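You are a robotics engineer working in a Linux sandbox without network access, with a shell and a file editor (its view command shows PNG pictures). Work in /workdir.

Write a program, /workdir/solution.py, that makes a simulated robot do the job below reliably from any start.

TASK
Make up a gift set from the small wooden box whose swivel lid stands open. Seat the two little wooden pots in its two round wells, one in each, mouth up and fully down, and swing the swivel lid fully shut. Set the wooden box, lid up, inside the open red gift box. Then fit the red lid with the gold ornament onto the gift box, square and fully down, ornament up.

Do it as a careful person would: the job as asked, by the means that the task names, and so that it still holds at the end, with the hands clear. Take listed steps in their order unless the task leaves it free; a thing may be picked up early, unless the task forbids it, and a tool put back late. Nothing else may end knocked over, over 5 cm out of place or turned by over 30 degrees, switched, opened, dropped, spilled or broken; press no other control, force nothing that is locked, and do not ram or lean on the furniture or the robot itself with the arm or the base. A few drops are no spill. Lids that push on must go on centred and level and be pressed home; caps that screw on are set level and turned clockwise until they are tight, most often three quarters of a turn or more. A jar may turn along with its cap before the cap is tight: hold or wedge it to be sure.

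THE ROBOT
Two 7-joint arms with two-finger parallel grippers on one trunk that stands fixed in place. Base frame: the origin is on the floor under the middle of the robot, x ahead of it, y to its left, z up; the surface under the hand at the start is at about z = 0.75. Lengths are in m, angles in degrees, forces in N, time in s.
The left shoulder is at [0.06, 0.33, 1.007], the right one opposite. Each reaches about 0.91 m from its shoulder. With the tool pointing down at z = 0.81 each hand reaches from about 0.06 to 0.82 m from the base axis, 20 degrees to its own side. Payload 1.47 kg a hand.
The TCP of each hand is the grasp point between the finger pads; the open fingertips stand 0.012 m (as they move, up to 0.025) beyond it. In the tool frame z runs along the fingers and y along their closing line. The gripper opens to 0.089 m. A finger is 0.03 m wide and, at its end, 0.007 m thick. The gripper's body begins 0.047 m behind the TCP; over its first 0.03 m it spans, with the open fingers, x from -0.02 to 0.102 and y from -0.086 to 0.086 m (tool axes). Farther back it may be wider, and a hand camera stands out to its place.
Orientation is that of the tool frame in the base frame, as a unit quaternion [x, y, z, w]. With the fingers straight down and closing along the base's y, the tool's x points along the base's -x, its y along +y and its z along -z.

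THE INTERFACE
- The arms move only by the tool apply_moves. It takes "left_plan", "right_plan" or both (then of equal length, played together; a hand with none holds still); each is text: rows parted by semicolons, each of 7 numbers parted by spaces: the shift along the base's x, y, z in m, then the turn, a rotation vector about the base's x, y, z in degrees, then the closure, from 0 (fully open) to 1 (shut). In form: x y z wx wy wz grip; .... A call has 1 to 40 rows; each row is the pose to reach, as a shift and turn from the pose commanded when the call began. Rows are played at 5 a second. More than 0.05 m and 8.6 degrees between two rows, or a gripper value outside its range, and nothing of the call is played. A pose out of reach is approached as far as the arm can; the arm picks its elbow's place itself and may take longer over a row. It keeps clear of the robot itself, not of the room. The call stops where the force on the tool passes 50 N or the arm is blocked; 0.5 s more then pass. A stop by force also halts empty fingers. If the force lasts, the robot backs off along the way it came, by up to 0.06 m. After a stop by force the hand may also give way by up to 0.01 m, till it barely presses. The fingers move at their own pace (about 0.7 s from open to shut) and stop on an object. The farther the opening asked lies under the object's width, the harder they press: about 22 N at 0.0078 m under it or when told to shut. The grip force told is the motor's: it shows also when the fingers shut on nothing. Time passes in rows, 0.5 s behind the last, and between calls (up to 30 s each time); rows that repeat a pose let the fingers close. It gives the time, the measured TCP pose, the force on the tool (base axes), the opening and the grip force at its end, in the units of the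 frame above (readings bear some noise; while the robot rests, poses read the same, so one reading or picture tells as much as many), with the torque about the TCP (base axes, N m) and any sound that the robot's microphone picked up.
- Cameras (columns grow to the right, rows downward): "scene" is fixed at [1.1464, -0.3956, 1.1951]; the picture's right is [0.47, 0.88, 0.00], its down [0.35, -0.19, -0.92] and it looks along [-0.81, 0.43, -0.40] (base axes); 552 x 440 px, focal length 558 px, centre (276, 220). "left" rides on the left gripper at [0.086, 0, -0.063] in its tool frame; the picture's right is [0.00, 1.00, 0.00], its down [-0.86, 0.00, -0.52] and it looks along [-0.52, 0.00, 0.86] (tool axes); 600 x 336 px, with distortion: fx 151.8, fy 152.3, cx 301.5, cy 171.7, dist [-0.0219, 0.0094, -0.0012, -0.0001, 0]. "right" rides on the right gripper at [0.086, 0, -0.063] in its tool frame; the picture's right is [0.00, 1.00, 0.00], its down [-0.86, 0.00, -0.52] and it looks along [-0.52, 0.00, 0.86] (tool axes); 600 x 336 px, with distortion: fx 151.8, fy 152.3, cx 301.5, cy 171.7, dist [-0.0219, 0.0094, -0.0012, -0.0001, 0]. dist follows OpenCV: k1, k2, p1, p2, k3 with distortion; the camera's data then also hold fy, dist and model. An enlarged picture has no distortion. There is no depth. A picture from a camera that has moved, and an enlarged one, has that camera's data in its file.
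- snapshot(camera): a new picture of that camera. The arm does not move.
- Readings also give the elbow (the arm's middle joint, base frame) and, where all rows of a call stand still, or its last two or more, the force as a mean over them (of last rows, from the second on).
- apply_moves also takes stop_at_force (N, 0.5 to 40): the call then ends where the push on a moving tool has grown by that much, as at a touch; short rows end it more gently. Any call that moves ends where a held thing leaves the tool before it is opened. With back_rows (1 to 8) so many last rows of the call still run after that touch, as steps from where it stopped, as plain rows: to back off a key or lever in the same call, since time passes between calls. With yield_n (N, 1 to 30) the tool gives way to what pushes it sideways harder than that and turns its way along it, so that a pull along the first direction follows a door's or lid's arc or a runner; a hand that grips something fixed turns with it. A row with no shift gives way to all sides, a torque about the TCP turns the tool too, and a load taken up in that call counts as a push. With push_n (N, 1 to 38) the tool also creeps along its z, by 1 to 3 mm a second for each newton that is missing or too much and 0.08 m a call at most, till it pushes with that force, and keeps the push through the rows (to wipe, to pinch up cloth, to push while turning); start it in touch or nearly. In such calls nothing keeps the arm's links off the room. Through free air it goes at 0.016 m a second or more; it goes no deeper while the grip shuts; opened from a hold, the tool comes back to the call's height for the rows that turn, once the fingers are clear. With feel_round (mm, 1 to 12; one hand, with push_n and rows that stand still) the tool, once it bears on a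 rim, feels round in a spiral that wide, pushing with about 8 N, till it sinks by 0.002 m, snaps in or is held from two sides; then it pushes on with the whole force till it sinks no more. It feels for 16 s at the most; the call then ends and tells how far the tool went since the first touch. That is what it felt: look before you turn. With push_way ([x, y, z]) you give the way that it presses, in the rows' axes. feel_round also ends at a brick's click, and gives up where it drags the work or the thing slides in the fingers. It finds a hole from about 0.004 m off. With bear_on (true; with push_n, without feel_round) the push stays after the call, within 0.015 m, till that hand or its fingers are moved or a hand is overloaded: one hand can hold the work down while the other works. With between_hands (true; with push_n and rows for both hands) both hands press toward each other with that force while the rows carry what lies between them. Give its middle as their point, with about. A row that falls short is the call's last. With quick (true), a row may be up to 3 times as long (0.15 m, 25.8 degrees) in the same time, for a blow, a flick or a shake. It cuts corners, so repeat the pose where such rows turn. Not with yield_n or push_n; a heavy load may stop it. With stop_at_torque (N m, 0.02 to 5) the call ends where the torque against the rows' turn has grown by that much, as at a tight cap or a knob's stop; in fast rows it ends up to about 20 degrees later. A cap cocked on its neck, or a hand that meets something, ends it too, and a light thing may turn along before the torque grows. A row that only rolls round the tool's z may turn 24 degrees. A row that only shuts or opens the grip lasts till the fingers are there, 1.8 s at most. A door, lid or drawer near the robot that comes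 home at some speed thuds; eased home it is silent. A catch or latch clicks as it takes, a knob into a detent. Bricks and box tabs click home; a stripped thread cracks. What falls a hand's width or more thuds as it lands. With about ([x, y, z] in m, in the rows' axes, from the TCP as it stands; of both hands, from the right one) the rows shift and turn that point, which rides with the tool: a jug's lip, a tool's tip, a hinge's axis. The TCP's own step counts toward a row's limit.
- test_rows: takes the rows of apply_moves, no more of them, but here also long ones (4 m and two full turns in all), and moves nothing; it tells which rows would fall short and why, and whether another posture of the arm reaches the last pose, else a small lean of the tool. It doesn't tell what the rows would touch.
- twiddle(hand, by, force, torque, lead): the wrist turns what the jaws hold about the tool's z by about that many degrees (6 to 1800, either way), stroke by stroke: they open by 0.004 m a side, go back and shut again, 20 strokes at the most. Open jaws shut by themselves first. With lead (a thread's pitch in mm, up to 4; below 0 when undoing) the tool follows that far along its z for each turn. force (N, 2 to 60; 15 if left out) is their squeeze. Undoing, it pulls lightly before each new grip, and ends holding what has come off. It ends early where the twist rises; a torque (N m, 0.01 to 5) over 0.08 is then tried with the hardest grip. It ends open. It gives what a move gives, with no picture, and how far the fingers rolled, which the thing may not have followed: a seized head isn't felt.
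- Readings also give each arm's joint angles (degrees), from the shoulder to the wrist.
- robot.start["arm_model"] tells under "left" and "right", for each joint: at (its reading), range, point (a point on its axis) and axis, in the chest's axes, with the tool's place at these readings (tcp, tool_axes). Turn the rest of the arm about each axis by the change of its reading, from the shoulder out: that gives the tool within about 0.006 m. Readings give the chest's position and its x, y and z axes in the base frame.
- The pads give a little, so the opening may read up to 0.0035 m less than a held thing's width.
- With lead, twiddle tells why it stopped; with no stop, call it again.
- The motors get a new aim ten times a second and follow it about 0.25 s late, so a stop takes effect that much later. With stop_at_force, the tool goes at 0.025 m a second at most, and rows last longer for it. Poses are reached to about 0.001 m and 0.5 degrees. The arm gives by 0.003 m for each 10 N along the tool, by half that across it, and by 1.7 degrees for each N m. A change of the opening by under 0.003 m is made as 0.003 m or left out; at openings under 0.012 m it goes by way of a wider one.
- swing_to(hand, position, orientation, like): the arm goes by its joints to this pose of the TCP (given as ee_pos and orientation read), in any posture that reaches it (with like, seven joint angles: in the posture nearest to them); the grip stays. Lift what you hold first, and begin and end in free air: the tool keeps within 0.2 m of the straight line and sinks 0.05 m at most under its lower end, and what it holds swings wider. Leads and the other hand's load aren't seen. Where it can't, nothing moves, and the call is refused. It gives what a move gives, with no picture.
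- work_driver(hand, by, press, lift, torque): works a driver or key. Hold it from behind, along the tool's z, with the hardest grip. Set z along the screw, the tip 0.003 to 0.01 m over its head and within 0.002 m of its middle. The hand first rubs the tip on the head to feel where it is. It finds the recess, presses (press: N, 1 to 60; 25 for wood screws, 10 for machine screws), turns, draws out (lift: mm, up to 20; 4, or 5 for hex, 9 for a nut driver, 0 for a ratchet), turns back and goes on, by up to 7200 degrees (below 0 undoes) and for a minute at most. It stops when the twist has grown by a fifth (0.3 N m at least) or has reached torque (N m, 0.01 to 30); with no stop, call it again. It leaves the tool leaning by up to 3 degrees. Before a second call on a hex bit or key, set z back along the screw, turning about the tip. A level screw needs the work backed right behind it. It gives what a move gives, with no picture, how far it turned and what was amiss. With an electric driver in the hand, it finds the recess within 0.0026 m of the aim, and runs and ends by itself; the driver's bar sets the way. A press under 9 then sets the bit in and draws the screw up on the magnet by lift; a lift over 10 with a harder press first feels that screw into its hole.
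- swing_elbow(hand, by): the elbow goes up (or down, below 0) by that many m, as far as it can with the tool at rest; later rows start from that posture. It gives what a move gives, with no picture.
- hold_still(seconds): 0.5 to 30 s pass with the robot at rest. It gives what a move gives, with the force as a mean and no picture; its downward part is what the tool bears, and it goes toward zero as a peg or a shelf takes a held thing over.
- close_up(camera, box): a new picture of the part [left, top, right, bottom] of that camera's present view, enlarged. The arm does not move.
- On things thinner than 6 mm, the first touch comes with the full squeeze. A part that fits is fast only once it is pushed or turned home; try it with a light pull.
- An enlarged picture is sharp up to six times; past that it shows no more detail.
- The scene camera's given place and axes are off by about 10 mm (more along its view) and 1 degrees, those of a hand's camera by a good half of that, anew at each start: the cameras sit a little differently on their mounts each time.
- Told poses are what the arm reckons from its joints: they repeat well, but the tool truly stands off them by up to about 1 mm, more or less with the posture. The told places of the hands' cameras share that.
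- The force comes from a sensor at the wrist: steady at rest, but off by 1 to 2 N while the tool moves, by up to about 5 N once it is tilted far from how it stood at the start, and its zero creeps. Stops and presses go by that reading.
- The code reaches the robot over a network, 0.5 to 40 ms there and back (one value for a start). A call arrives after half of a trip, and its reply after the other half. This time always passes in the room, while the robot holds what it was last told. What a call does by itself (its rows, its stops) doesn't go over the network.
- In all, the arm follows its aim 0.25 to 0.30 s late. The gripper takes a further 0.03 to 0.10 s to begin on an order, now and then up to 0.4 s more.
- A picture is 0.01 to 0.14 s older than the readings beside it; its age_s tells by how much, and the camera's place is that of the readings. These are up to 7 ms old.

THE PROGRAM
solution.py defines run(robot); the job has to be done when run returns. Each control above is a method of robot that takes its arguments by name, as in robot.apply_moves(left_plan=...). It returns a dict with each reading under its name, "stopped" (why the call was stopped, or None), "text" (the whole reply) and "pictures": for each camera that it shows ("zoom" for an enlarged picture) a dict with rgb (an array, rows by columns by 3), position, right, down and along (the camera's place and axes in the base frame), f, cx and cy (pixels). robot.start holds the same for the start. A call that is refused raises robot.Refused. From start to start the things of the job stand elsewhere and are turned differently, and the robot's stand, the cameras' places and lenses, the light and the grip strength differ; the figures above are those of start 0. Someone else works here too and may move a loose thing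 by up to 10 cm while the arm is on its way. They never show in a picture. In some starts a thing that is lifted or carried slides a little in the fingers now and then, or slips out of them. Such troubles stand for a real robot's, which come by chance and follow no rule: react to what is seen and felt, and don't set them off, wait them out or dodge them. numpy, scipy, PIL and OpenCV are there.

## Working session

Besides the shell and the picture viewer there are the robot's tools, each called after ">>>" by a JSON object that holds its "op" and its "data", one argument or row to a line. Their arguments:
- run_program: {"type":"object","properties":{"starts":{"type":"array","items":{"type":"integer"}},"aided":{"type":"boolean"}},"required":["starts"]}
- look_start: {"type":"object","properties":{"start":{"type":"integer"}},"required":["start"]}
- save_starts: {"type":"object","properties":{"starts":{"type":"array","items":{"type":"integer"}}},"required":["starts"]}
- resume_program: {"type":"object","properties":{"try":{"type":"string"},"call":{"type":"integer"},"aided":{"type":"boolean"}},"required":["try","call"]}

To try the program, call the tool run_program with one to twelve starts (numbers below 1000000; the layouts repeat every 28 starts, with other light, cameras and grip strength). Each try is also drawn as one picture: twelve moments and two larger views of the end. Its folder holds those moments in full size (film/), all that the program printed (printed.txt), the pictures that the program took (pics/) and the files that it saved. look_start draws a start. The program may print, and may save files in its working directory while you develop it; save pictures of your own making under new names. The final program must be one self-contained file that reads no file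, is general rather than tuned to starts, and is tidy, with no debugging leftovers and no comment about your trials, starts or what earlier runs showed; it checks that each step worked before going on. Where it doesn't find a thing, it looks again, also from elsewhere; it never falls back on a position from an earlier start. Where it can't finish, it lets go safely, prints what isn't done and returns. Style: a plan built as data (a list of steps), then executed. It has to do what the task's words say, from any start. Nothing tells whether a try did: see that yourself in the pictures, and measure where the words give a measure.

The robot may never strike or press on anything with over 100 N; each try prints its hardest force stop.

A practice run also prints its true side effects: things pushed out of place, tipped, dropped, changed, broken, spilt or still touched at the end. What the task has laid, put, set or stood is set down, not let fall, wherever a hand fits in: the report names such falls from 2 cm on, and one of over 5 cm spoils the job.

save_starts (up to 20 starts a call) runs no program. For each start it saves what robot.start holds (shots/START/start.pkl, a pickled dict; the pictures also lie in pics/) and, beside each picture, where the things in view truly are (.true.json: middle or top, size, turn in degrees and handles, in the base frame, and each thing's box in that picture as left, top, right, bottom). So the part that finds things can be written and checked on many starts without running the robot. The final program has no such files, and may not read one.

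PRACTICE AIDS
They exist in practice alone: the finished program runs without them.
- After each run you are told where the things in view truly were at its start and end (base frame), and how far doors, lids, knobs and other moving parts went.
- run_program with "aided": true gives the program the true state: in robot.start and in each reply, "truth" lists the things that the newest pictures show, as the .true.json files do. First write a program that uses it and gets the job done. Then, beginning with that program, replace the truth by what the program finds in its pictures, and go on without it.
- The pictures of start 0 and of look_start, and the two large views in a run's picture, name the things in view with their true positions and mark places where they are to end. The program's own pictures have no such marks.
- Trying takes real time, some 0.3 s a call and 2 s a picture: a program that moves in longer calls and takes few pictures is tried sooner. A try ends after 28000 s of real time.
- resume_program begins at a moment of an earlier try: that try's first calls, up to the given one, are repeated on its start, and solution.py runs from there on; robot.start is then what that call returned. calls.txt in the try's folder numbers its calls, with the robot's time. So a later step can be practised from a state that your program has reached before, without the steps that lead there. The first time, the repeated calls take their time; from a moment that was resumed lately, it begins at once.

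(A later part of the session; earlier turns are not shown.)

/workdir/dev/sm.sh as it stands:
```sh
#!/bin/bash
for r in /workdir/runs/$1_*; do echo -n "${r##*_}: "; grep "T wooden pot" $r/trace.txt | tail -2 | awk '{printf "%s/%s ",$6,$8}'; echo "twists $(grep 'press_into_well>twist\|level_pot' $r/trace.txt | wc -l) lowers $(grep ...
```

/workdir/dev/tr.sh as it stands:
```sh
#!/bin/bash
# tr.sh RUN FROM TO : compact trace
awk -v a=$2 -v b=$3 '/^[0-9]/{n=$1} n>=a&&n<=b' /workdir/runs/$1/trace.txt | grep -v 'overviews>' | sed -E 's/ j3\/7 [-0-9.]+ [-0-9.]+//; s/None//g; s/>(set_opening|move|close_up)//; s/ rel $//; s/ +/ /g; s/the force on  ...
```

>>> {"op": "run_program", "data": {
  "starts": [51,52,53,54,55,56,57,58,59,60,61,62],
  "aided": true
}}

```text
start 51: the program ran to its end; ended at 267 s after 160 calls; force stops 0; side effects: none; picture: runs/030_start51/film.png
truly, at the start (base frame, m): wooden pot middle [0.479, -0.021, 0.758], turned -4.0 degrees; pin end well top [0.478, -0.323, 0.752], turned 35.0 degrees; wooden pot middle [0.52, -0.159, 0.758], turned -33.0 degrees; free end well top [0.516, -0.297, 0.752], turned 35.0 degrees; swivel lid middle [0.423, -0.35, 0.78], turned to 120.0 degrees (shut 0.0, open 135.0); filled wooden box middle [0.497, -0.31, 0.763], turned 35.0 degrees; red gift box top [0.62, 0.03, 0.753], turned 90.0 degrees; red gift box lid middle [0.549, 0.36, 0.777], turned 84.0 degrees; red gift box middle [0.62, 0.03, 0.77], turned 90.0 degrees; cut sheet of wrapping foil middle [0.53, -0.75, 0.75], its own corners [[0.624, -0.825, 0.751], [0.616, -0.665, 0.751], [0.436, -0.675, 0.75], [0.445, -0.834, 0.75]], 100% lying open; wrapped parcel middle [0.816, -0.287, 0.868], turned 93.0 degrees; wrapped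 parcel middle [0.815, -0.288, 0.834], turned 93.0 degrees; wrapped parcel middle [0.813, -0.288, 0.801], turned 92.0 degrees; wrapped parcel middle [0.81, 0.035, 0.801], turned 91.0 degrees; swivel lid middle [0.874, -0.53, 0.866], turned to 0.0 degrees (shut 0.0, open 135.0); wrapped parcel middle [0.813, 0.142, 0.801], turned 89.0 degrees
truly, at the end (base frame, m): pin end well top [0.619, 0.008, 0.756], turned 90.0 degrees; free end well top [0.62, 0.053, 0.756], turned 90.0 degrees; swivel lid middle [0.619, 0.03, 0.784], turned to 0.0 degrees (shut 0.0, open 135.0); filled wooden box middle [0.619, 0.03, 0.767], turned 90.0 degrees; red gift box top [0.62, 0.03, 0.753], turned 90.0 degrees; red gift box lid middle [0.62, 0.03, 0.783], turned 90.0 degrees; cut sheet of wrapping foil middle [0.53, -0.75, 0.75], its own corners [[0.624, -0.825, 0.751], [0.616, -0.665, 0.751], [0.436, -0.675, 0.75], [0.445, -0.834, 0.75]], 100% lying open
truly, parts that move: swivel lid turns from 0 (shut) to 135 (open) degrees: 120 at the start, 120 to 120 on the way, 120 at the end; swivel lid turns from 0 (shut) to 135 (open) degrees: 0 at the start, 0 to 0 on the way, 0 at the end; swivel lid turns from 0 (shut) to 135 (open) degrees: 120 at the start, -0 to 120.4 on the way, 0 at the end
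seat a pot in the other well: the fingers did not close on the pot
The gift set is made up.
cpu 37

start 52: the program ran to its end; ended at 198 s after 129 calls; force stops 0; side effects: none; picture: runs/030_start52/film.png
truly, at the start (base frame, m): wooden pot middle [0.503, -0.317, 0.758], turned 54.0 degrees; pin end well top [0.547, -0.234, 0.752], turned 9.0 degrees; wooden pot middle [0.408, -0.248, 0.758], turned 80.0 degrees; free end well top [0.592, -0.227, 0.752], turned 9.0 degrees; swivel lid middle [0.485, -0.234, 0.78], turned to 120.0 degrees (shut 0.0, open 135.0); filled wooden box middle [0.569, -0.231, 0.763], turned 9.0 degrees; red gift box top [0.57, 0.03, 0.753], turned 90.0 degrees; red gift box lid middle [0.575, 0.327, 0.777], turned 96.0 degrees; red gift box middle [0.57, 0.03, 0.77], turned 90.0 degrees; wrapped parcel middle [0.766, -0.287, 0.868], turned 93.0 degrees; wrapped parcel middle [0.763, 0.142, 0.801], turned 89.0 degrees; wrapped parcel middle [0.76, 0.035, 0.801], turned 91.0 degrees; wrapped parcel middle [0.765, -0.288, 0.834], turned 93.0 degrees; wrapped parcel middle [0.76, -0.184, 0.834], turned 92.0 degrees; wrapped parcel middle [0.761, 0.14, 0.767], turned 89.0 degrees; wrapped parcel middle [0.76, 0.033, 0.767], turned 90.0 degrees
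truly, at the end (base frame, m): pin end well top [0.548, 0.03, 0.756], turned 0.0 degrees; free end well top [0.594, 0.03, 0.756], turned 0.0 degrees; swivel lid middle [0.571, 0.03, 0.784], turned to 0.0 degrees (shut 0.0, open 135.0); filled wooden box middle [0.571, 0.03, 0.767], turned 0.0 degrees; red gift box top [0.57, 0.03, 0.753], turned 90.0 degrees; red gift box lid middle [0.571, 0.03, 0.783], turned 90.0 degrees; cut sheet of wrapping foil middle [0.48, -0.75, 0.75], its own corners [[0.574, -0.825, 0.751], [0.566, -0.665, 0.751], [0.386, -0.675, 0.75], [0.395, -0.834, 0.75]], 100% lying open
truly, parts that move: swivel lid turns from 0 (shut) to 135 (open) degrees: 120 at the start, -0 to 120.2 on the way, 0 at the end; swivel lid turns from 0 (shut) to 135 (open) degrees: 120 at the start, 120 to 120 on the way, 120 at the end; swivel lid turns from 0 (shut) to 135 (open) degrees: 0 at the start, 0 to 0 on the way, 0 at the end
The gift set is made up.
cpu 22

start 53: the program ran to its end; ended at 311 s after 196 calls; force stops 0; side effects: none; picture: runs/030_start53/film.png
truly, at the start (base frame, m): wooden pot middle [0.582, -0.393, 0.758], turned -149.0 degrees; pin end well top [0.56, -0.21, 0.752], turned 131.0 degrees; wooden pot middle [0.516, -0.302, 0.758], turned -43.0 degrees; free end well top [0.53, -0.176, 0.752], turned 131.0 degrees; swivel lid middle [0.593, -0.263, 0.78], turned to 120.0 degrees (shut 0.0, open 135.0); filled wooden box middle [0.545, -0.193, 0.763], turned 131.0 degrees; red gift box top [0.62, -0.02, 0.753], turned 90.0 degrees; red gift box lid middle [0.543, 0.18, 0.777], turned 168.0 degrees; wrapped parcel middle [0.816, -0.337, 0.868], turned 93.0 degrees; red gift box middle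 [0.62, -0.02, 0.77], turned 90.0 degrees; wrapped parcel middle [0.815, -0.338, 0.834], turned 93.0 degrees; wrapped parcel middle [0.813, -0.338, 0.801], turned 92.0 degrees; wrapped parcel middle [0.811, -0.338, 0.767], turned 93.0 degrees; wrapped parcel middle [0.81, -0.234, 0.834], turned 92.0 degrees; wrapped parcel middle [0.809, -0.233, 0.801], turned 91.0 degrees; wrapped parcel middle [0.871, -0.334, 0.834], turned 92.0 degrees
truly, at the end (base frame, m): pin end well top [0.624, -0.044, 0.756], turned 90.0 degrees; free end well top [0.624, 0.001, 0.756], turned 90.0 degrees; swivel lid middle [0.624, -0.021, 0.784], turned to 0.0 degrees (shut 0.0, open 135.0); filled wooden box middle [0.624, -0.021, 0.767], turned 90.0 degrees; red gift box top [0.623, -0.022, 0.753], turned 90.0 degrees; red gift box lid middle [0.624, -0.022, 0.783], turned 90.0 degrees; cut sheet of wrapping foil middle [0.53, -0.8, 0.75], its own corners [[0.624, -0.875, 0.751], [0.616, -0.715, 0.751], [0.436, -0.725, 0.75], [0.445, -0.884, 0.75]], 100% lying open
truly, parts that move: swivel lid turns from 0 (shut) to 135 (open) degrees: 120 at the start, -0 to 120.5 on the way, 0 at the end
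seat a pot in the well by the pin: the fingers did not close on the pot
set the wooden box in the gift box: the fingers met something on their way down
The gift set is made up.
cpu 44

start 54: the program ran to its end; ended at 301 s after 182 calls; force stops 0; side effects: none; picture: runs/030_start54/film.png
truly, at the start (base frame, m): wooden pot middle [0.722, -0.414, 0.758], turned 106.0 degrees; pin end well top [0.576, -0.336, 0.752], turned 43.0 degrees; wooden pot middle [0.537, -0.008, 0.758], turned 124.0 degrees; free end well top [0.61, -0.305, 0.752], turned 43.0 degrees; swivel lid middle [0.525, -0.37, 0.78], turned to 120.0 degrees (shut 0.0, open 135.0); filled wooden box middle [0.593, -0.321, 0.763], turned 43.0 degrees; red gift box top [0.67, 0.03, 0.753], turned 90.0 degrees; red gift box lid middle [0.612, 0.326, 0.777], turned 112.0 degrees; red gift box middle [0.67, 0.03, 0.77], turned 90.0 degrees
truly, at the end (base frame, m): pin end well top [0.67, 0.007, 0.756], turned 90.0 degrees; free end well top [0.67, 0.052, 0.756], turned 90.0 degrees; swivel lid middle [0.67, 0.03, 0.784], turned to 0.1 degrees (shut 0.0, open 135.0); filled wooden box middle [0.67, 0.03, 0.767], turned 90.0 degrees; red gift box top [0.67, 0.03, 0.753], turned 90.0 degrees; red gift box lid middle [0.67, 0.03, 0.783], turned 90.0 degrees; cut sheet of wrapping foil middle [0.58, -0.75, 0.75], its own corners [[0.674, -0.825, 0.751], [0.666, -0.665, 0.751], [0.486, -0.675, 0.75], [0.495, -0.834, 0.75]], 100% lying open
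truly, parts that move: swivel lid turns from 0 (shut) to 135 (open) degrees: 120 at the start, -0 to 120 on the way, 0.1 at the end; swivel lid turns from 0 (shut) to 135 (open) degrees: 120 at the start, 120 to 120 on the way, 120 at the end; swivel lid turns from 0 (shut) to 135 (open) degrees: 0 at the start, 0 to 0 on the way, 0 at the end; swivel lid turns from 0 (shut) to 135 (open) degrees: 0 at the start, 0 to 0 on the way, 0 at the end; swivel lid turns from 0 (shut) to 135 (open) degrees: 0 at the start, 0 to 0 on the way, 0 at the end; swivel lid turns from 0 (shut) to 135 (open) degrees: 2.1 at the start, 2.1 to 2.1 on the way, 2.1 at the end
seat a pot in the well by the pin: the pot slipped out of the fingers
set the wooden box in the gift box: the wooden box slipped out of the fingers
The gift set is made up.
cpu 45

start 55: the program ran to its end; ended at 216 s after 144 calls; force stops 0; side effects: none; picture: runs/030_start55/film.png
truly, at the start (base frame, m): wooden pot middle [0.582, -0.39, 0.758], turned -145.0 degrees; pin end well top [0.627, -0.174, 0.752], turned -118.0 degrees; wooden pot middle [0.457, -0.062, 0.758], turned 114.0 degrees; free end well top [0.605, -0.214, 0.752], turned -118.0 degrees; swivel lid middle [0.664, -0.124, 0.78], turned to 120.0 degrees (shut 0.0, open 135.0); filled wooden box middle [0.616, -0.194, 0.763], turned -118.0 degrees; red gift box top [0.57, 0.03, 0.753], turned 90.0 degrees; red gift box lid middle [0.504, 0.304, 0.777], turned 66.0 degrees; red gift box middle [0.57, 0.03, 0.77], turned 90.0 degrees; wrapped parcel middle [0.76, 0.035, 0.801], turned 91.0 degrees; wrapped parcel middle [0.763, 0.142, 0.801], turned 89.0 degrees; wrapped parcel middle [0.766, -0.287, 0.868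], turned 93.0 degrees; wrapped parcel middle [0.756, -0.081, 0.834], turned 92.0 degrees; wrapped parcel middle [0.765, -0.288, 0.834], turned 93.0 degrees; wrapped parcel middle [0.76, -0.184, 0.834], turned 92.0 degrees; wrapped parcel middle [0.761, 0.14, 0.767], turned 89.0 degrees
truly, at the end (base frame, m): pin end well top [0.57, 0.053, 0.756], turned -89.0 degrees; free end well top [0.57, 0.007, 0.756], turned -89.0 degrees; swivel lid middle [0.57, 0.03, 0.784], turned to 0.0 degrees (shut 0.0, open 135.0); filled wooden box middle [0.57, 0.03, 0.767], turned -89.0 degrees; red gift box top [0.57, 0.03, 0.753], turned 90.0 degrees; red gift box lid middle [0.57, 0.031, 0.783], turned 90.0 degrees; cut sheet of wrapping foil middle [0.48, -0.75, 0.75], its own corners [[0.574, -0.825, 0.751], [0.566, -0.665, 0.751], [0.386, -0.675, 0.75], [0.395, -0.834, 0.75]], 100% lying open
truly, parts that move: swivel lid turns from 0 (shut) to 135 (open) degrees: 120 at the start, 0 to 120.3 on the way, 0 at the end; swivel lid turns from 0 (shut) to 135 (open) degrees: 120 at the start, 120 to 120 on the way, 120 at the end; swivel lid turns from 0 (shut) to 135 (open) degrees: 0 at the start, 0 to 0 on the way, 0 at the end; swivel lid turns from 0 (shut) to 135 (open) degrees: 120.1 at the start, 120.1 to 120.1 on the way, 120.1 at the end
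The gift set is made up.
cpu 23

start 56: the program ran to its end; ended at 199 s after 130 calls; force stops 0; side effects: none; picture: runs/030_start56/film.png
truly, at the start (base frame, m): wooden pot middle [0.471, -0.08, 0.758], turned 67.0 degrees; pin end well top [0.557, -0.254, 0.752], turned 66.0 degrees; wooden pot middle [0.593, -0.143, 0.758], turned 8.0 degrees; free end well top [0.575, -0.212, 0.752], turned 66.0 degrees; swivel lid middle [0.523, -0.306, 0.78], turned to 120.0 degrees (shut 0.0, open 135.0); filled wooden box middle [0.566, -0.233, 0.763], turned 66.0 degrees; red gift box top [0.62, -0.02, 0.753], turned 90.0 degrees; red gift box lid middle [0.651, 0.239, 0.777], turned 45.0 degrees; red gift box middle [0.62, -0.02, 0.77], turned 90.0 degrees; wrapped parcel middle [0.816, -0.337, 0.868], turned 93.0 degrees
truly, at the end (base frame, m): pin end well top [0.619, -0.043, 0.756], turned 90.0 degrees; free end well top [0.619, 0.003, 0.756], turned 90.0 degrees; swivel lid middle [0.619, -0.02, 0.784], turned to 0.0 degrees (shut 0.0, open 135.0); filled wooden box middle [0.619, -0.02, 0.767], turned 90.0 degrees; red gift box top [0.62, -0.02, 0.753], turned 90.0 degrees; red gift box lid middle [0.62, -0.02, 0.783], turned 90.0 degrees; cut sheet of wrapping foil middle [0.53, -0.8, 0.75], its own corners [[0.624, -0.875, 0.751], [0.616, -0.715, 0.751], [0.436, -0.725, 0.75], [0.445, -0.884, 0.75]], 100% lying open
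truly, parts that move: swivel lid turns from 0 (shut) to 135 (open) degrees: 120 at the start, -0 to 120 on the way, 0 at the end; swivel lid turns from 0 (shut) to 135 (open) degrees: 120 at the start, 120 to 120 on the way, 120 at the end; swivel lid turns from 0 (shut) to 135 (open) degrees: 0 at the start, 0 to 0 on the way, 0 at the end
The gift set is made up.
cpu 21

start 57: the program ran to its end; ended at 218 s after 147 calls; force stops 0; side effects: none; picture: runs/030_start57/film.png
truly, at the start (base frame, m): wooden pot middle [0.512, -0.313, 0.758], turned -160.0 degrees; pin end well top [0.49, -0.234, 0.752], turned 149.0 degrees; wooden pot middle [0.592, -0.335, 0.758], turned -48.0 degrees; free end well top [0.451, -0.21, 0.752], turned 149.0 degrees; swivel lid middle [0.537, -0.274, 0.78], turned to 120.0 degrees (shut 0.0, open 135.0); filled wooden box middle [0.47, -0.222, 0.763], turned 149.0 degrees; red gift box top [0.62, 0.03, 0.753], turned 90.0 degrees; red gift box lid middle [0.547, 0.37, 0.777], turned -122.0 degrees; red gift box middle [0.62, 0.03, 0.77], turned 90.0 degrees; wrapped parcel middle [0.81, 0.035, 0.801], turned 91.0 degrees; wrapped parcel middle [0.813, 0.142, 0.801], turned 89.0 degrees; wrapped parcel middle [0.806, -0.081, 0.834], turned 92.0 degrees; wrapped parcel middle [0.816, -0.287, 0.868], turned 93.0 degrees; wrapped parcel middle [0.81, 0.033, 0.767], turned 90.0 degrees
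truly, at the end (base frame, m): pin end well top [0.643, 0.031, 0.756], turned 180.0 degrees; free end well top [0.598, 0.031, 0.756], turned 180.0 degrees; swivel lid middle [0.62, 0.031, 0.784], turned to 0.2 degrees (shut 0.0, open 135.0); filled wooden box middle [0.62, 0.031, 0.767], turned 180.0 degrees; red gift box top [0.62, 0.03, 0.753], turned 90.0 degrees; red gift box lid middle [0.62, 0.031, 0.783], turned -90.0 degrees; cut sheet of wrapping foil middle [0.53, -0.75, 0.75], its own corners [[0.624, -0.825, 0.751], [0.616, -0.665, 0.751], [0.436, -0.675, 0.75], [0.445, -0.834, 0.75]], 100% lying open
truly, parts that move: swivel lid turns from 0 (shut) to 135 (open) degrees: 120 at the start, -0 to 120.1 on the way, 0.2 at the end; swivel lid turns from 0 (shut) to 135 (open) degrees: 120 at the start, 120 to 120 on the way, 120 at the end; swivel lid turns from 0 (shut) to 135 (open) degrees: 0 at the start, 0 to 0 on the way, 0 at the end
The gift set is made up.
cpu 24

start 58: the program ran to its end; ended at 223 s after 141 calls; force stops 0; side effects: none; picture: runs/030_start58/film.png
truly, at the start (base frame, m): wooden pot middle [0.499, -0.38, 0.758], turned -105.0 degrees; pin end well top [0.618, -0.225, 0.752], turned 55.0 degrees; wooden pot middle [0.655, -0.33, 0.758], turned 6.0 degrees; free end well top [0.644, -0.188, 0.752], turned 55.0 degrees; swivel lid middle [0.574, -0.269, 0.78], turned to 120.0 degrees (shut 0.0, open 135.0); filled wooden box middle [0.631, -0.207, 0.763], turned 55.0 degrees; red gift box top [0.62, 0.03, 0.753], turned 90.0 degrees; red gift box lid middle [0.538, 0.288, 0.777], turned -174.0 degrees; red gift box middle [0.62, 0.03, 0.77], turned 90.0 degrees; wrapped parcel middle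 [0.81, 0.035, 0.801], turned 91.0 degrees; wrapped parcel middle [0.813, 0.142, 0.801], turned 89.0 degrees; wrapped parcel middle [0.806, -0.081, 0.834], turned 92.0 degrees; wrapped parcel middle [0.811, 0.14, 0.767], turned 89.0 degrees; wrapped parcel middle [0.81, 0.033, 0.767], turned 90.0 degrees; wrapped parcel middle [0.806, -0.08, 0.801], turned 92.0 degrees; wrapped parcel middle [0.804, -0.079, 0.767], turned 93.0 degrees
truly, at the end (base frame, m): pin end well top [0.62, 0.009, 0.756], turned 90.0 degrees; free end well top [0.62, 0.054, 0.756], turned 90.0 degrees; swivel lid middle [0.62, 0.031, 0.784], turned to 0.0 degrees (shut 0.0, open 135.0); filled wooden box middle [0.62, 0.031, 0.767], turned 90.0 degrees; red gift box top [0.62, 0.03, 0.753], turned 90.0 degrees; red gift box lid middle [0.62, 0.031, 0.783], turned 90.0 degrees; cut sheet of wrapping foil middle [0.53, -0.75, 0.75], its own corners [[0.624, -0.825, 0.751], [0.616, -0.665, 0.751], [0.436, -0.675, 0.75], [0.445, -0.834, 0.75]], 100% lying open
truly, parts that move: swivel lid turns from 0 (shut) to 135 (open) degrees: 120 at the start, -0 to 120 on the way, 0 at the end; swivel lid turns from 0 (shut) to 135 (open) degrees: 120 at the start, 120 to 120 on the way, 120 at the end; swivel lid turns from 0 (shut) to 135 (open) degrees: 0 at the start, 0 to 0 on the way, 0 at the end
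fit the red lid on the gift box: the fingers did not close on the red lid
The gift set is made up.
cpu 24

start 59: the program ran to its end; ended at 208 s after 129 calls; force stops 0; side effects: none; picture: runs/030_start59/film.png
truly, at the start (base frame, m): wooden pot middle [0.557, -0.217, 0.758], turned 87.0 degrees; pin end well top [0.658, -0.198, 0.752], turned -51.0 degrees; wooden pot middle [0.447, 0.125, 0.758], turned 27.0 degrees; free end well top [0.686, -0.234, 0.752], turned -51.0 degrees; swivel lid middle [0.628, -0.144, 0.78], turned to 120.0 degrees (shut 0.0, open 135.0); filled wooden box middle [0.672, -0.216, 0.763], turned -51.0 degrees; red gift box top [0.62, 0.08, 0.753], turned 90.0 degrees; red gift box lid middle [0.523, 0.308, 0.777], turned -85.0 degrees; wrapped parcel middle [0.816, -0.237, 0.868], turned 93.0 degrees; wrapped parcel middle [0.815, -0.238, 0.834], turned 93.0 degrees; wrapped parcel middle [0.813, -0.238, 0.801], turned 92.0 degrees; wrapped parcel middle [0.811, -0.238, 0.767], turned 93.0 degrees; wrapped parcel middle [0.809, -0.134, 0.834], turned 92.0 degrees; wrapped parcel middle [0.87, -0.234, 0.834], turned 92.0 degrees; swivel lid middle [0.874, -0.48, 0.866], turned to 0.0 degrees (shut 0.0, open 135.0); wrapped parcel middle [0.809, -0.133, 0.801], turned 91.0 degrees
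truly, at the end (base frame, m): pin end well top [0.596, 0.081, 0.756], turned 0.0 degrees; free end well top [0.642, 0.081, 0.756], turned 0.0 degrees; swivel lid middle [0.619, 0.081, 0.784], turned to 0.1 degrees (shut 0.0, open 135.0); filled wooden box middle [0.619, 0.081, 0.767], turned 0.0 degrees; red gift box top [0.62, 0.08, 0.753], turned 90.0 degrees; red gift box lid middle [0.619, 0.081, 0.783], turned -90.0 degrees; cut sheet of wrapping foil middle [0.53, -0.7, 0.75], its own corners [[0.624, -0.775, 0.751], [0.616, -0.615, 0.751], [0.436, -0.625, 0.75], [0.445, -0.784, 0.75]], 100% lying open
truly, parts that move: swivel lid turns from 0 (shut) to 135 (open) degrees: 120 at the start, 120 to 120 on the way, 120 at the end; swivel lid turns from 0 (shut) to 135 (open) degrees: 0 at the start, 0 to 0 on the way, 0 at the end; swivel lid turns from 0 (shut) to 135 (open) degrees: 120 at the start, -0 to 120.3 on the way, 0.1 at the end
The gift set is made up.
cpu 22

start 60: the program ran to its end; ended at 219 s after 146 calls; force stops 0; side effects: none; picture: runs/030_start60/film.png
truly, at the start (base frame, m): wooden pot middle [0.591, -0.366, 0.758], turned 20.0 degrees; pin end well top [0.631, -0.176, 0.752], turned -96.0 degrees; wooden pot middle [0.454, -0.099, 0.758], turned 176.0 degrees; free end well top [0.627, -0.221, 0.752], turned -96.0 degrees; swivel lid middle [0.648, -0.116, 0.78], turned to 120.0 degrees (shut 0.0, open 135.0); filled wooden box middle [0.629, -0.199, 0.763], turned -96.0 degrees; red gift box top [0.57, 0.03, 0.753], turned 90.0 degrees; red gift box lid middle [0.537, 0.375, 0.777], turned -112.0 degrees; red gift box middle [0.57, 0.03, 0.77], turned 90.0 degrees; wrapped parcel middle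 [0.763, 0.142, 0.801], turned 89.0 degrees; wrapped parcel middle [0.76, 0.035, 0.801], turned 91.0 degrees; wrapped parcel middle [0.761, 0.14, 0.767], turned 89.0 degrees; wrapped parcel middle [0.76, 0.033, 0.767], turned 90.0 degrees; wrapped parcel middle [0.756, -0.081, 0.834], turned 92.0 degrees; wrapped parcel middle [0.817, 0.136, 0.801], turned 89.0 degrees; wrapped parcel middle [0.756, -0.08, 0.801], turned 92.0 degrees
truly, at the end (base frame, m): free end well top [0.571, 0.008, 0.756], turned -90.0 degrees; red gift box top [0.57, 0.03, 0.753], turned 90.0 degrees; red gift box lid middle [0.569, 0.031, 0.783], turned -90.0 degrees; cut sheet of wrapping foil middle [0.48, -0.75, 0.75], its own corners [[0.574, -0.825, 0.751], [0.566, -0.665, 0.751], [0.386, -0.675, 0.75], [0.395, -0.834, 0.75]], 100% lying open
truly, parts that move: swivel lid turns from 0 (shut) to 135 (open) degrees: 120 at the start, -0 to 120.3 on the way, 0.1 at the end; swivel lid turns from 0 (shut) to 135 (open) degrees: 120 at the start, 120 to 120 on the way, 120 at the end; swivel lid turns from 0 (shut) to 135 (open) degrees: 0 at the start, 0 to 0 on the way, 0 at the end
The gift set is made up.
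cpu 22

start 61: the program ran to its end; ended at 89 s after 47 calls; force stops 0; side effects: none; picture: runs/030_start61/film.png
truly, at the start (base frame, m): wooden pot middle [0.53, -0.279, 0.758], turned 114.0 degrees; pin end well top [0.677, -0.206, 0.752], turned -74.0 degrees; wooden pot middle [0.619, -0.366, 0.758], turned -7.0 degrees; free end well top [0.689, -0.25, 0.752], turned -74.0 degrees; swivel lid middle [0.669, -0.145, 0.78], turned to 120.0 degrees (shut 0.0, open 135.0); filled wooden box middle [0.683, -0.228, 0.763], turned -74.0 degrees; red gift box top [0.62, 0.03, 0.753], turned 90.0 degrees; red gift box lid middle [0.666, 0.224, 0.777], turned -178.0 degrees; wrapped parcel middle [0.816, -0.288, 0.868], turned 93.0 degrees; wrapped parcel middle [0.815, -0.288, 0.834], turned 93.0 degrees; wrapped parcel middle [0.813, -0.288, 0.801], turned 92.0 degrees; wrapped parcel middle [0.809, -0.184, 0.834], turned 92.0 degrees; wrapped parcel middle [0.811, -0.288, 0.767], turned 93.0 degrees; wrapped parcel middle [0.809, -0.183, 0.801], turned 91.0 degrees; wrapped parcel middle [0.87, -0.284, 0.834], turned 92.0 degrees; wrapped parcel middle [0.807, -0.184, 0.767], turned 92.0 degrees
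truly, at the end (base frame, m): wooden pot middle [0.53, -0.279, 0.758], turned 114.0 degrees; pin end well top [0.717, -0.218, 0.752], turned -46.0 degrees; wooden pot middle [0.619, -0.366, 0.758], turned -7.0 degrees; free end well top [0.749, -0.251, 0.752], turned -46.0 degrees; swivel lid middle [0.683, -0.166, 0.78], turned to 119.7 degrees (shut 0.0, open 135.0); filled wooden box middle [0.733, -0.234, 0.763], turned -46.0 degrees; red gift box top [0.62, 0.03, 0.753], turned 90.0 degrees; red gift box lid middle [0.666, 0.224, 0.777], turned -178.0 degrees; cut sheet of wrapping foil middle [0.53, -0.75, 0.75], its own corners [[0.624, -0.825, 0.751], [0.616, -0.665, 0.751], [0.436, -0.675, 0.75], [0.444, -0.835, 0.75]], 100% lying open
truly, parts that move: swivel lid turns from 0 (shut) to 135 (open) degrees: 120 at the start, 119.7 to 120 on the way, 119.7 at the end; swivel lid turns from 0 (shut) to 135 (open) degrees: 120 at the start, 120 to 120 on the way, 120 at the end; swivel lid turns from 0 (shut) to 135 (open) degrees: 0 at the start, 0 to 0 on the way, 0 at the end; swivel lid turns from 0 (shut) to 135 (open) degrees: 119.7 at the start, 119.7 to 119.7 on the way, 119.7 at the end
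seat a pot in the well by the pin: the right hand cannot get there
seat a pot in the well by the pin: the right hand cannot get there
seat a pot in the well by the pin: the right hand cannot get there
Not done: seat a pot in the well by the pin; seat a pot in the other well; swing the swivel lid shut; set the wooden box in the gift box; fit the red lid on the gift box
cpu 35

start 62: the program ran to its end; ended at 198 s after 130 calls; force stops 0; side effects: none; picture: runs/030_start62/film.png
truly, at the start (base frame, m): wooden pot middle [0.538, -0.164, 0.758], turned 0.0 degrees; pin end well top [0.673, -0.187, 0.752], turned 133.0 degrees; wooden pot middle [0.611, -0.322, 0.758], turned 13.0 degrees; free end well top [0.642, -0.153, 0.752], turned 133.0 degrees; swivel lid middle [0.707, -0.238, 0.78], turned to 120.0 degrees (shut 0.0, open 135.0); filled wooden box middle [0.657, -0.17, 0.763], turned 133.0 degrees; red gift box top [0.67, 0.08, 0.753], turned 90.0 degrees; red gift box lid middle [0.56, 0.307, 0.777], turned 161.0 degrees; red gift box middle [0.67, 0.08, 0.77], turned 90.0 degrees; wrapped parcel middle [0.86, 0.085, 0.801], turned 91.0 degrees; wrapped parcel middle [0.856, -0.031, 0.834], turned 92.0 degrees; wrapped parcel middle [0.863, 0.192, 0.801], turned 89.0 degrees; wrapped parcel middle [0.86, 0.083, 0.767], turned 90.0 degrees; wrapped parcel middle [0.855, -0.03, 0.801], turned 92.0 degrees; wrapped parcel middle [0.861, 0.19, 0.767], turned 89.0 degrees
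truly, at the end (base frame, m): pin end well top [0.673, 0.072, 0.756], turned 180.0 degrees; free end well top [0.627, 0.073, 0.756], turned 180.0 degrees; swivel lid middle [0.65, 0.072, 0.784], turned to 0.0 degrees (shut 0.0, open 135.0); filled wooden box middle [0.65, 0.072, 0.767], turned 180.0 degrees; red gift box top [0.67, 0.08, 0.753], turned 90.0 degrees; red gift box lid middle [0.669, 0.08, 0.783], turned 90.0 degrees; cut sheet of wrapping foil middle [0.58, -0.7, 0.75], its own corners [[0.674, -0.775, 0.751], [0.666, -0.615, 0.751], [0.486, -0.625, 0.75], [0.495, -0.784, 0.75]], 100% lying open
truly, parts that move: swivel lid turns from 0 (shut) to 135 (open) degrees: 120 at the start, -0 to 120 on the way, 0 at the end
The gift set is made up.
cpu 22
```

```bash
cd /workdir && dev/sm.sh 030; dev/tr.sh 030_start61 17 47 | cut -c1-150; echo; grep -n -B6 -A3 'pack_case.*FORCE\|pack_case>pick_case>descend.*stopped' runs/030_start53/trace.txt | cut -c1-170 | head -30
```

```text
start51: 0.765)/0 0.765)/0 twists 0 lowers 1
start52: 0.765)/0 0.765)/0 twists 0 lowers 1
start53: 0.765)/0 0.765)/0 twists 0 lowers 2
start54: 0.765)/0 0.765)/0 twists 0 lowers 1
start55: 0.765)/0 0.765)/0 twists 0 lowers 1
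start56: 0.765)/0 0.765)/0 twists 0 lowers 1
start57: 0.765)/0 0.765)/0 twists 0 lowers 1
start58: 0.765)/0 0.765)/0 twists 0 lowers 1
start59: 0.765)/0 0.765)/0 twists 0 lowers 1
start60: 0.765)/0 0.765)/0 twists 0 lowers 1
start61: 0.758)/0 0.758)/0 twists 0 lowers 0
start62: 0.765)/0 0.765)/0 twists 0 lowers 1
17 close_up calibrate
 fit Gift [0.6191 0.0305 0.79 ] [90. 0. 0.] 1.00 599.0 d [ 4.8 -1. 0. ] [-0.0007 -0.0027 0.0079 -0.2393 -0.0865 -0.4955]
 fit Gift [0.6095 0.0301 0.79 ] [182. 0. 0.] 0.57 341.0 d [-4.8 -1.3 0. ] [-0.0102 -0.005 0.0149 -0.3792 2.0173 -1.3069]
25 46.1 seat_pot>make_room>pick_case>approach>travel [0.6383, -0.2707, 0.8728] yaw 156.5 w 0.062
26 48.0 seat_pot>make_room>pick_case>approach>travel [0.683, -0.2275, 0.8451] yaw 106.4 w 0.062
27 close_up seat_pot>make_room>pick_case>approach>look_at_case
 T swivel lid (0.683, -0.166, 0.78) 119.7
 T filled wooden box (0.733, -0.234, 0.763) -46.0 0 
 fit Case [ 0.681 -0.2293 0.75 ] [287.1 116.6] 0.13 33.0 d [-2.5 -1.3 0. ] 
28 snapshot seat_pot>make_room>pick_case>approach>look_at_case>snapshot
37 65.0 survey_wooden_things>swing [0.6177, 0.0314, 0.9191] yaw 7.6 w 0.0887
38 close_up survey_wooden_things
45 79.9 survey_wooden_things>swing [0.6191, 0.0333, 0.9195] yaw 7.7 w 0.0887
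46 close_up survey_wooden_things
47 88.9 park>swing [0.3311, -0.5196, 1.0202] yaw -95.1 w 0.0887

145-      T filled wooden box (0.605, -0.168, 0.763) 49.0 0 None rel 
146-      fit Case [ 0.5483 -0.1896  0.75  ] [127.2  -0.6] 0.86 102.0 d [3.1 3.  0. ] 
147-104 173.5 pack_case>pick_case>approach>travel [0.5492, -0.1907, 0.8447] yaw -66.5 w 0.0621 j3/7 10.0 -94.3
148-105 174.5 pack_case>pick_case>approach>travel [0.5489, -0.1898, 0.8447] yaw -53.0 w 0.0621 j3/7 12.0 -107.4
149-106 close_up pack_case>pick_case>approach>look_at_case>close_up
150-      fit Case [ 0.5485 -0.1897  0.75  ] [127.3  -0.8] 0.86 108.0 d [ 0.2 -0.1  0. ] 
151:107 178.0 pack_case>pick_case>descend>feel [0.5488, -0.1897, 0.7978] yaw -53.0 w 0.0621 j3/7 11.4 -105.9 stopped in row 15 (right hand): the force on the tool changed
152-108 179.9 survey_wooden_things>overviews>rise>move [0.5487, -0.1898, 0.9192] yaw -53.0 w 0.0621 j3/7 13.4 -108.9
153-109 181.3 survey_wooden_things>overviews>set_opening [0.5488, -0.1898, 0.9193] yaw -53.0 w 0.0887 j3/7 13.3 -108.9
154-110 182.7 survey_wooden_things>overviews>swing [0.5337, 0.0605, 0.9703] yaw -0.1 w 0.0887 j3/7 10.5 -137.3
```

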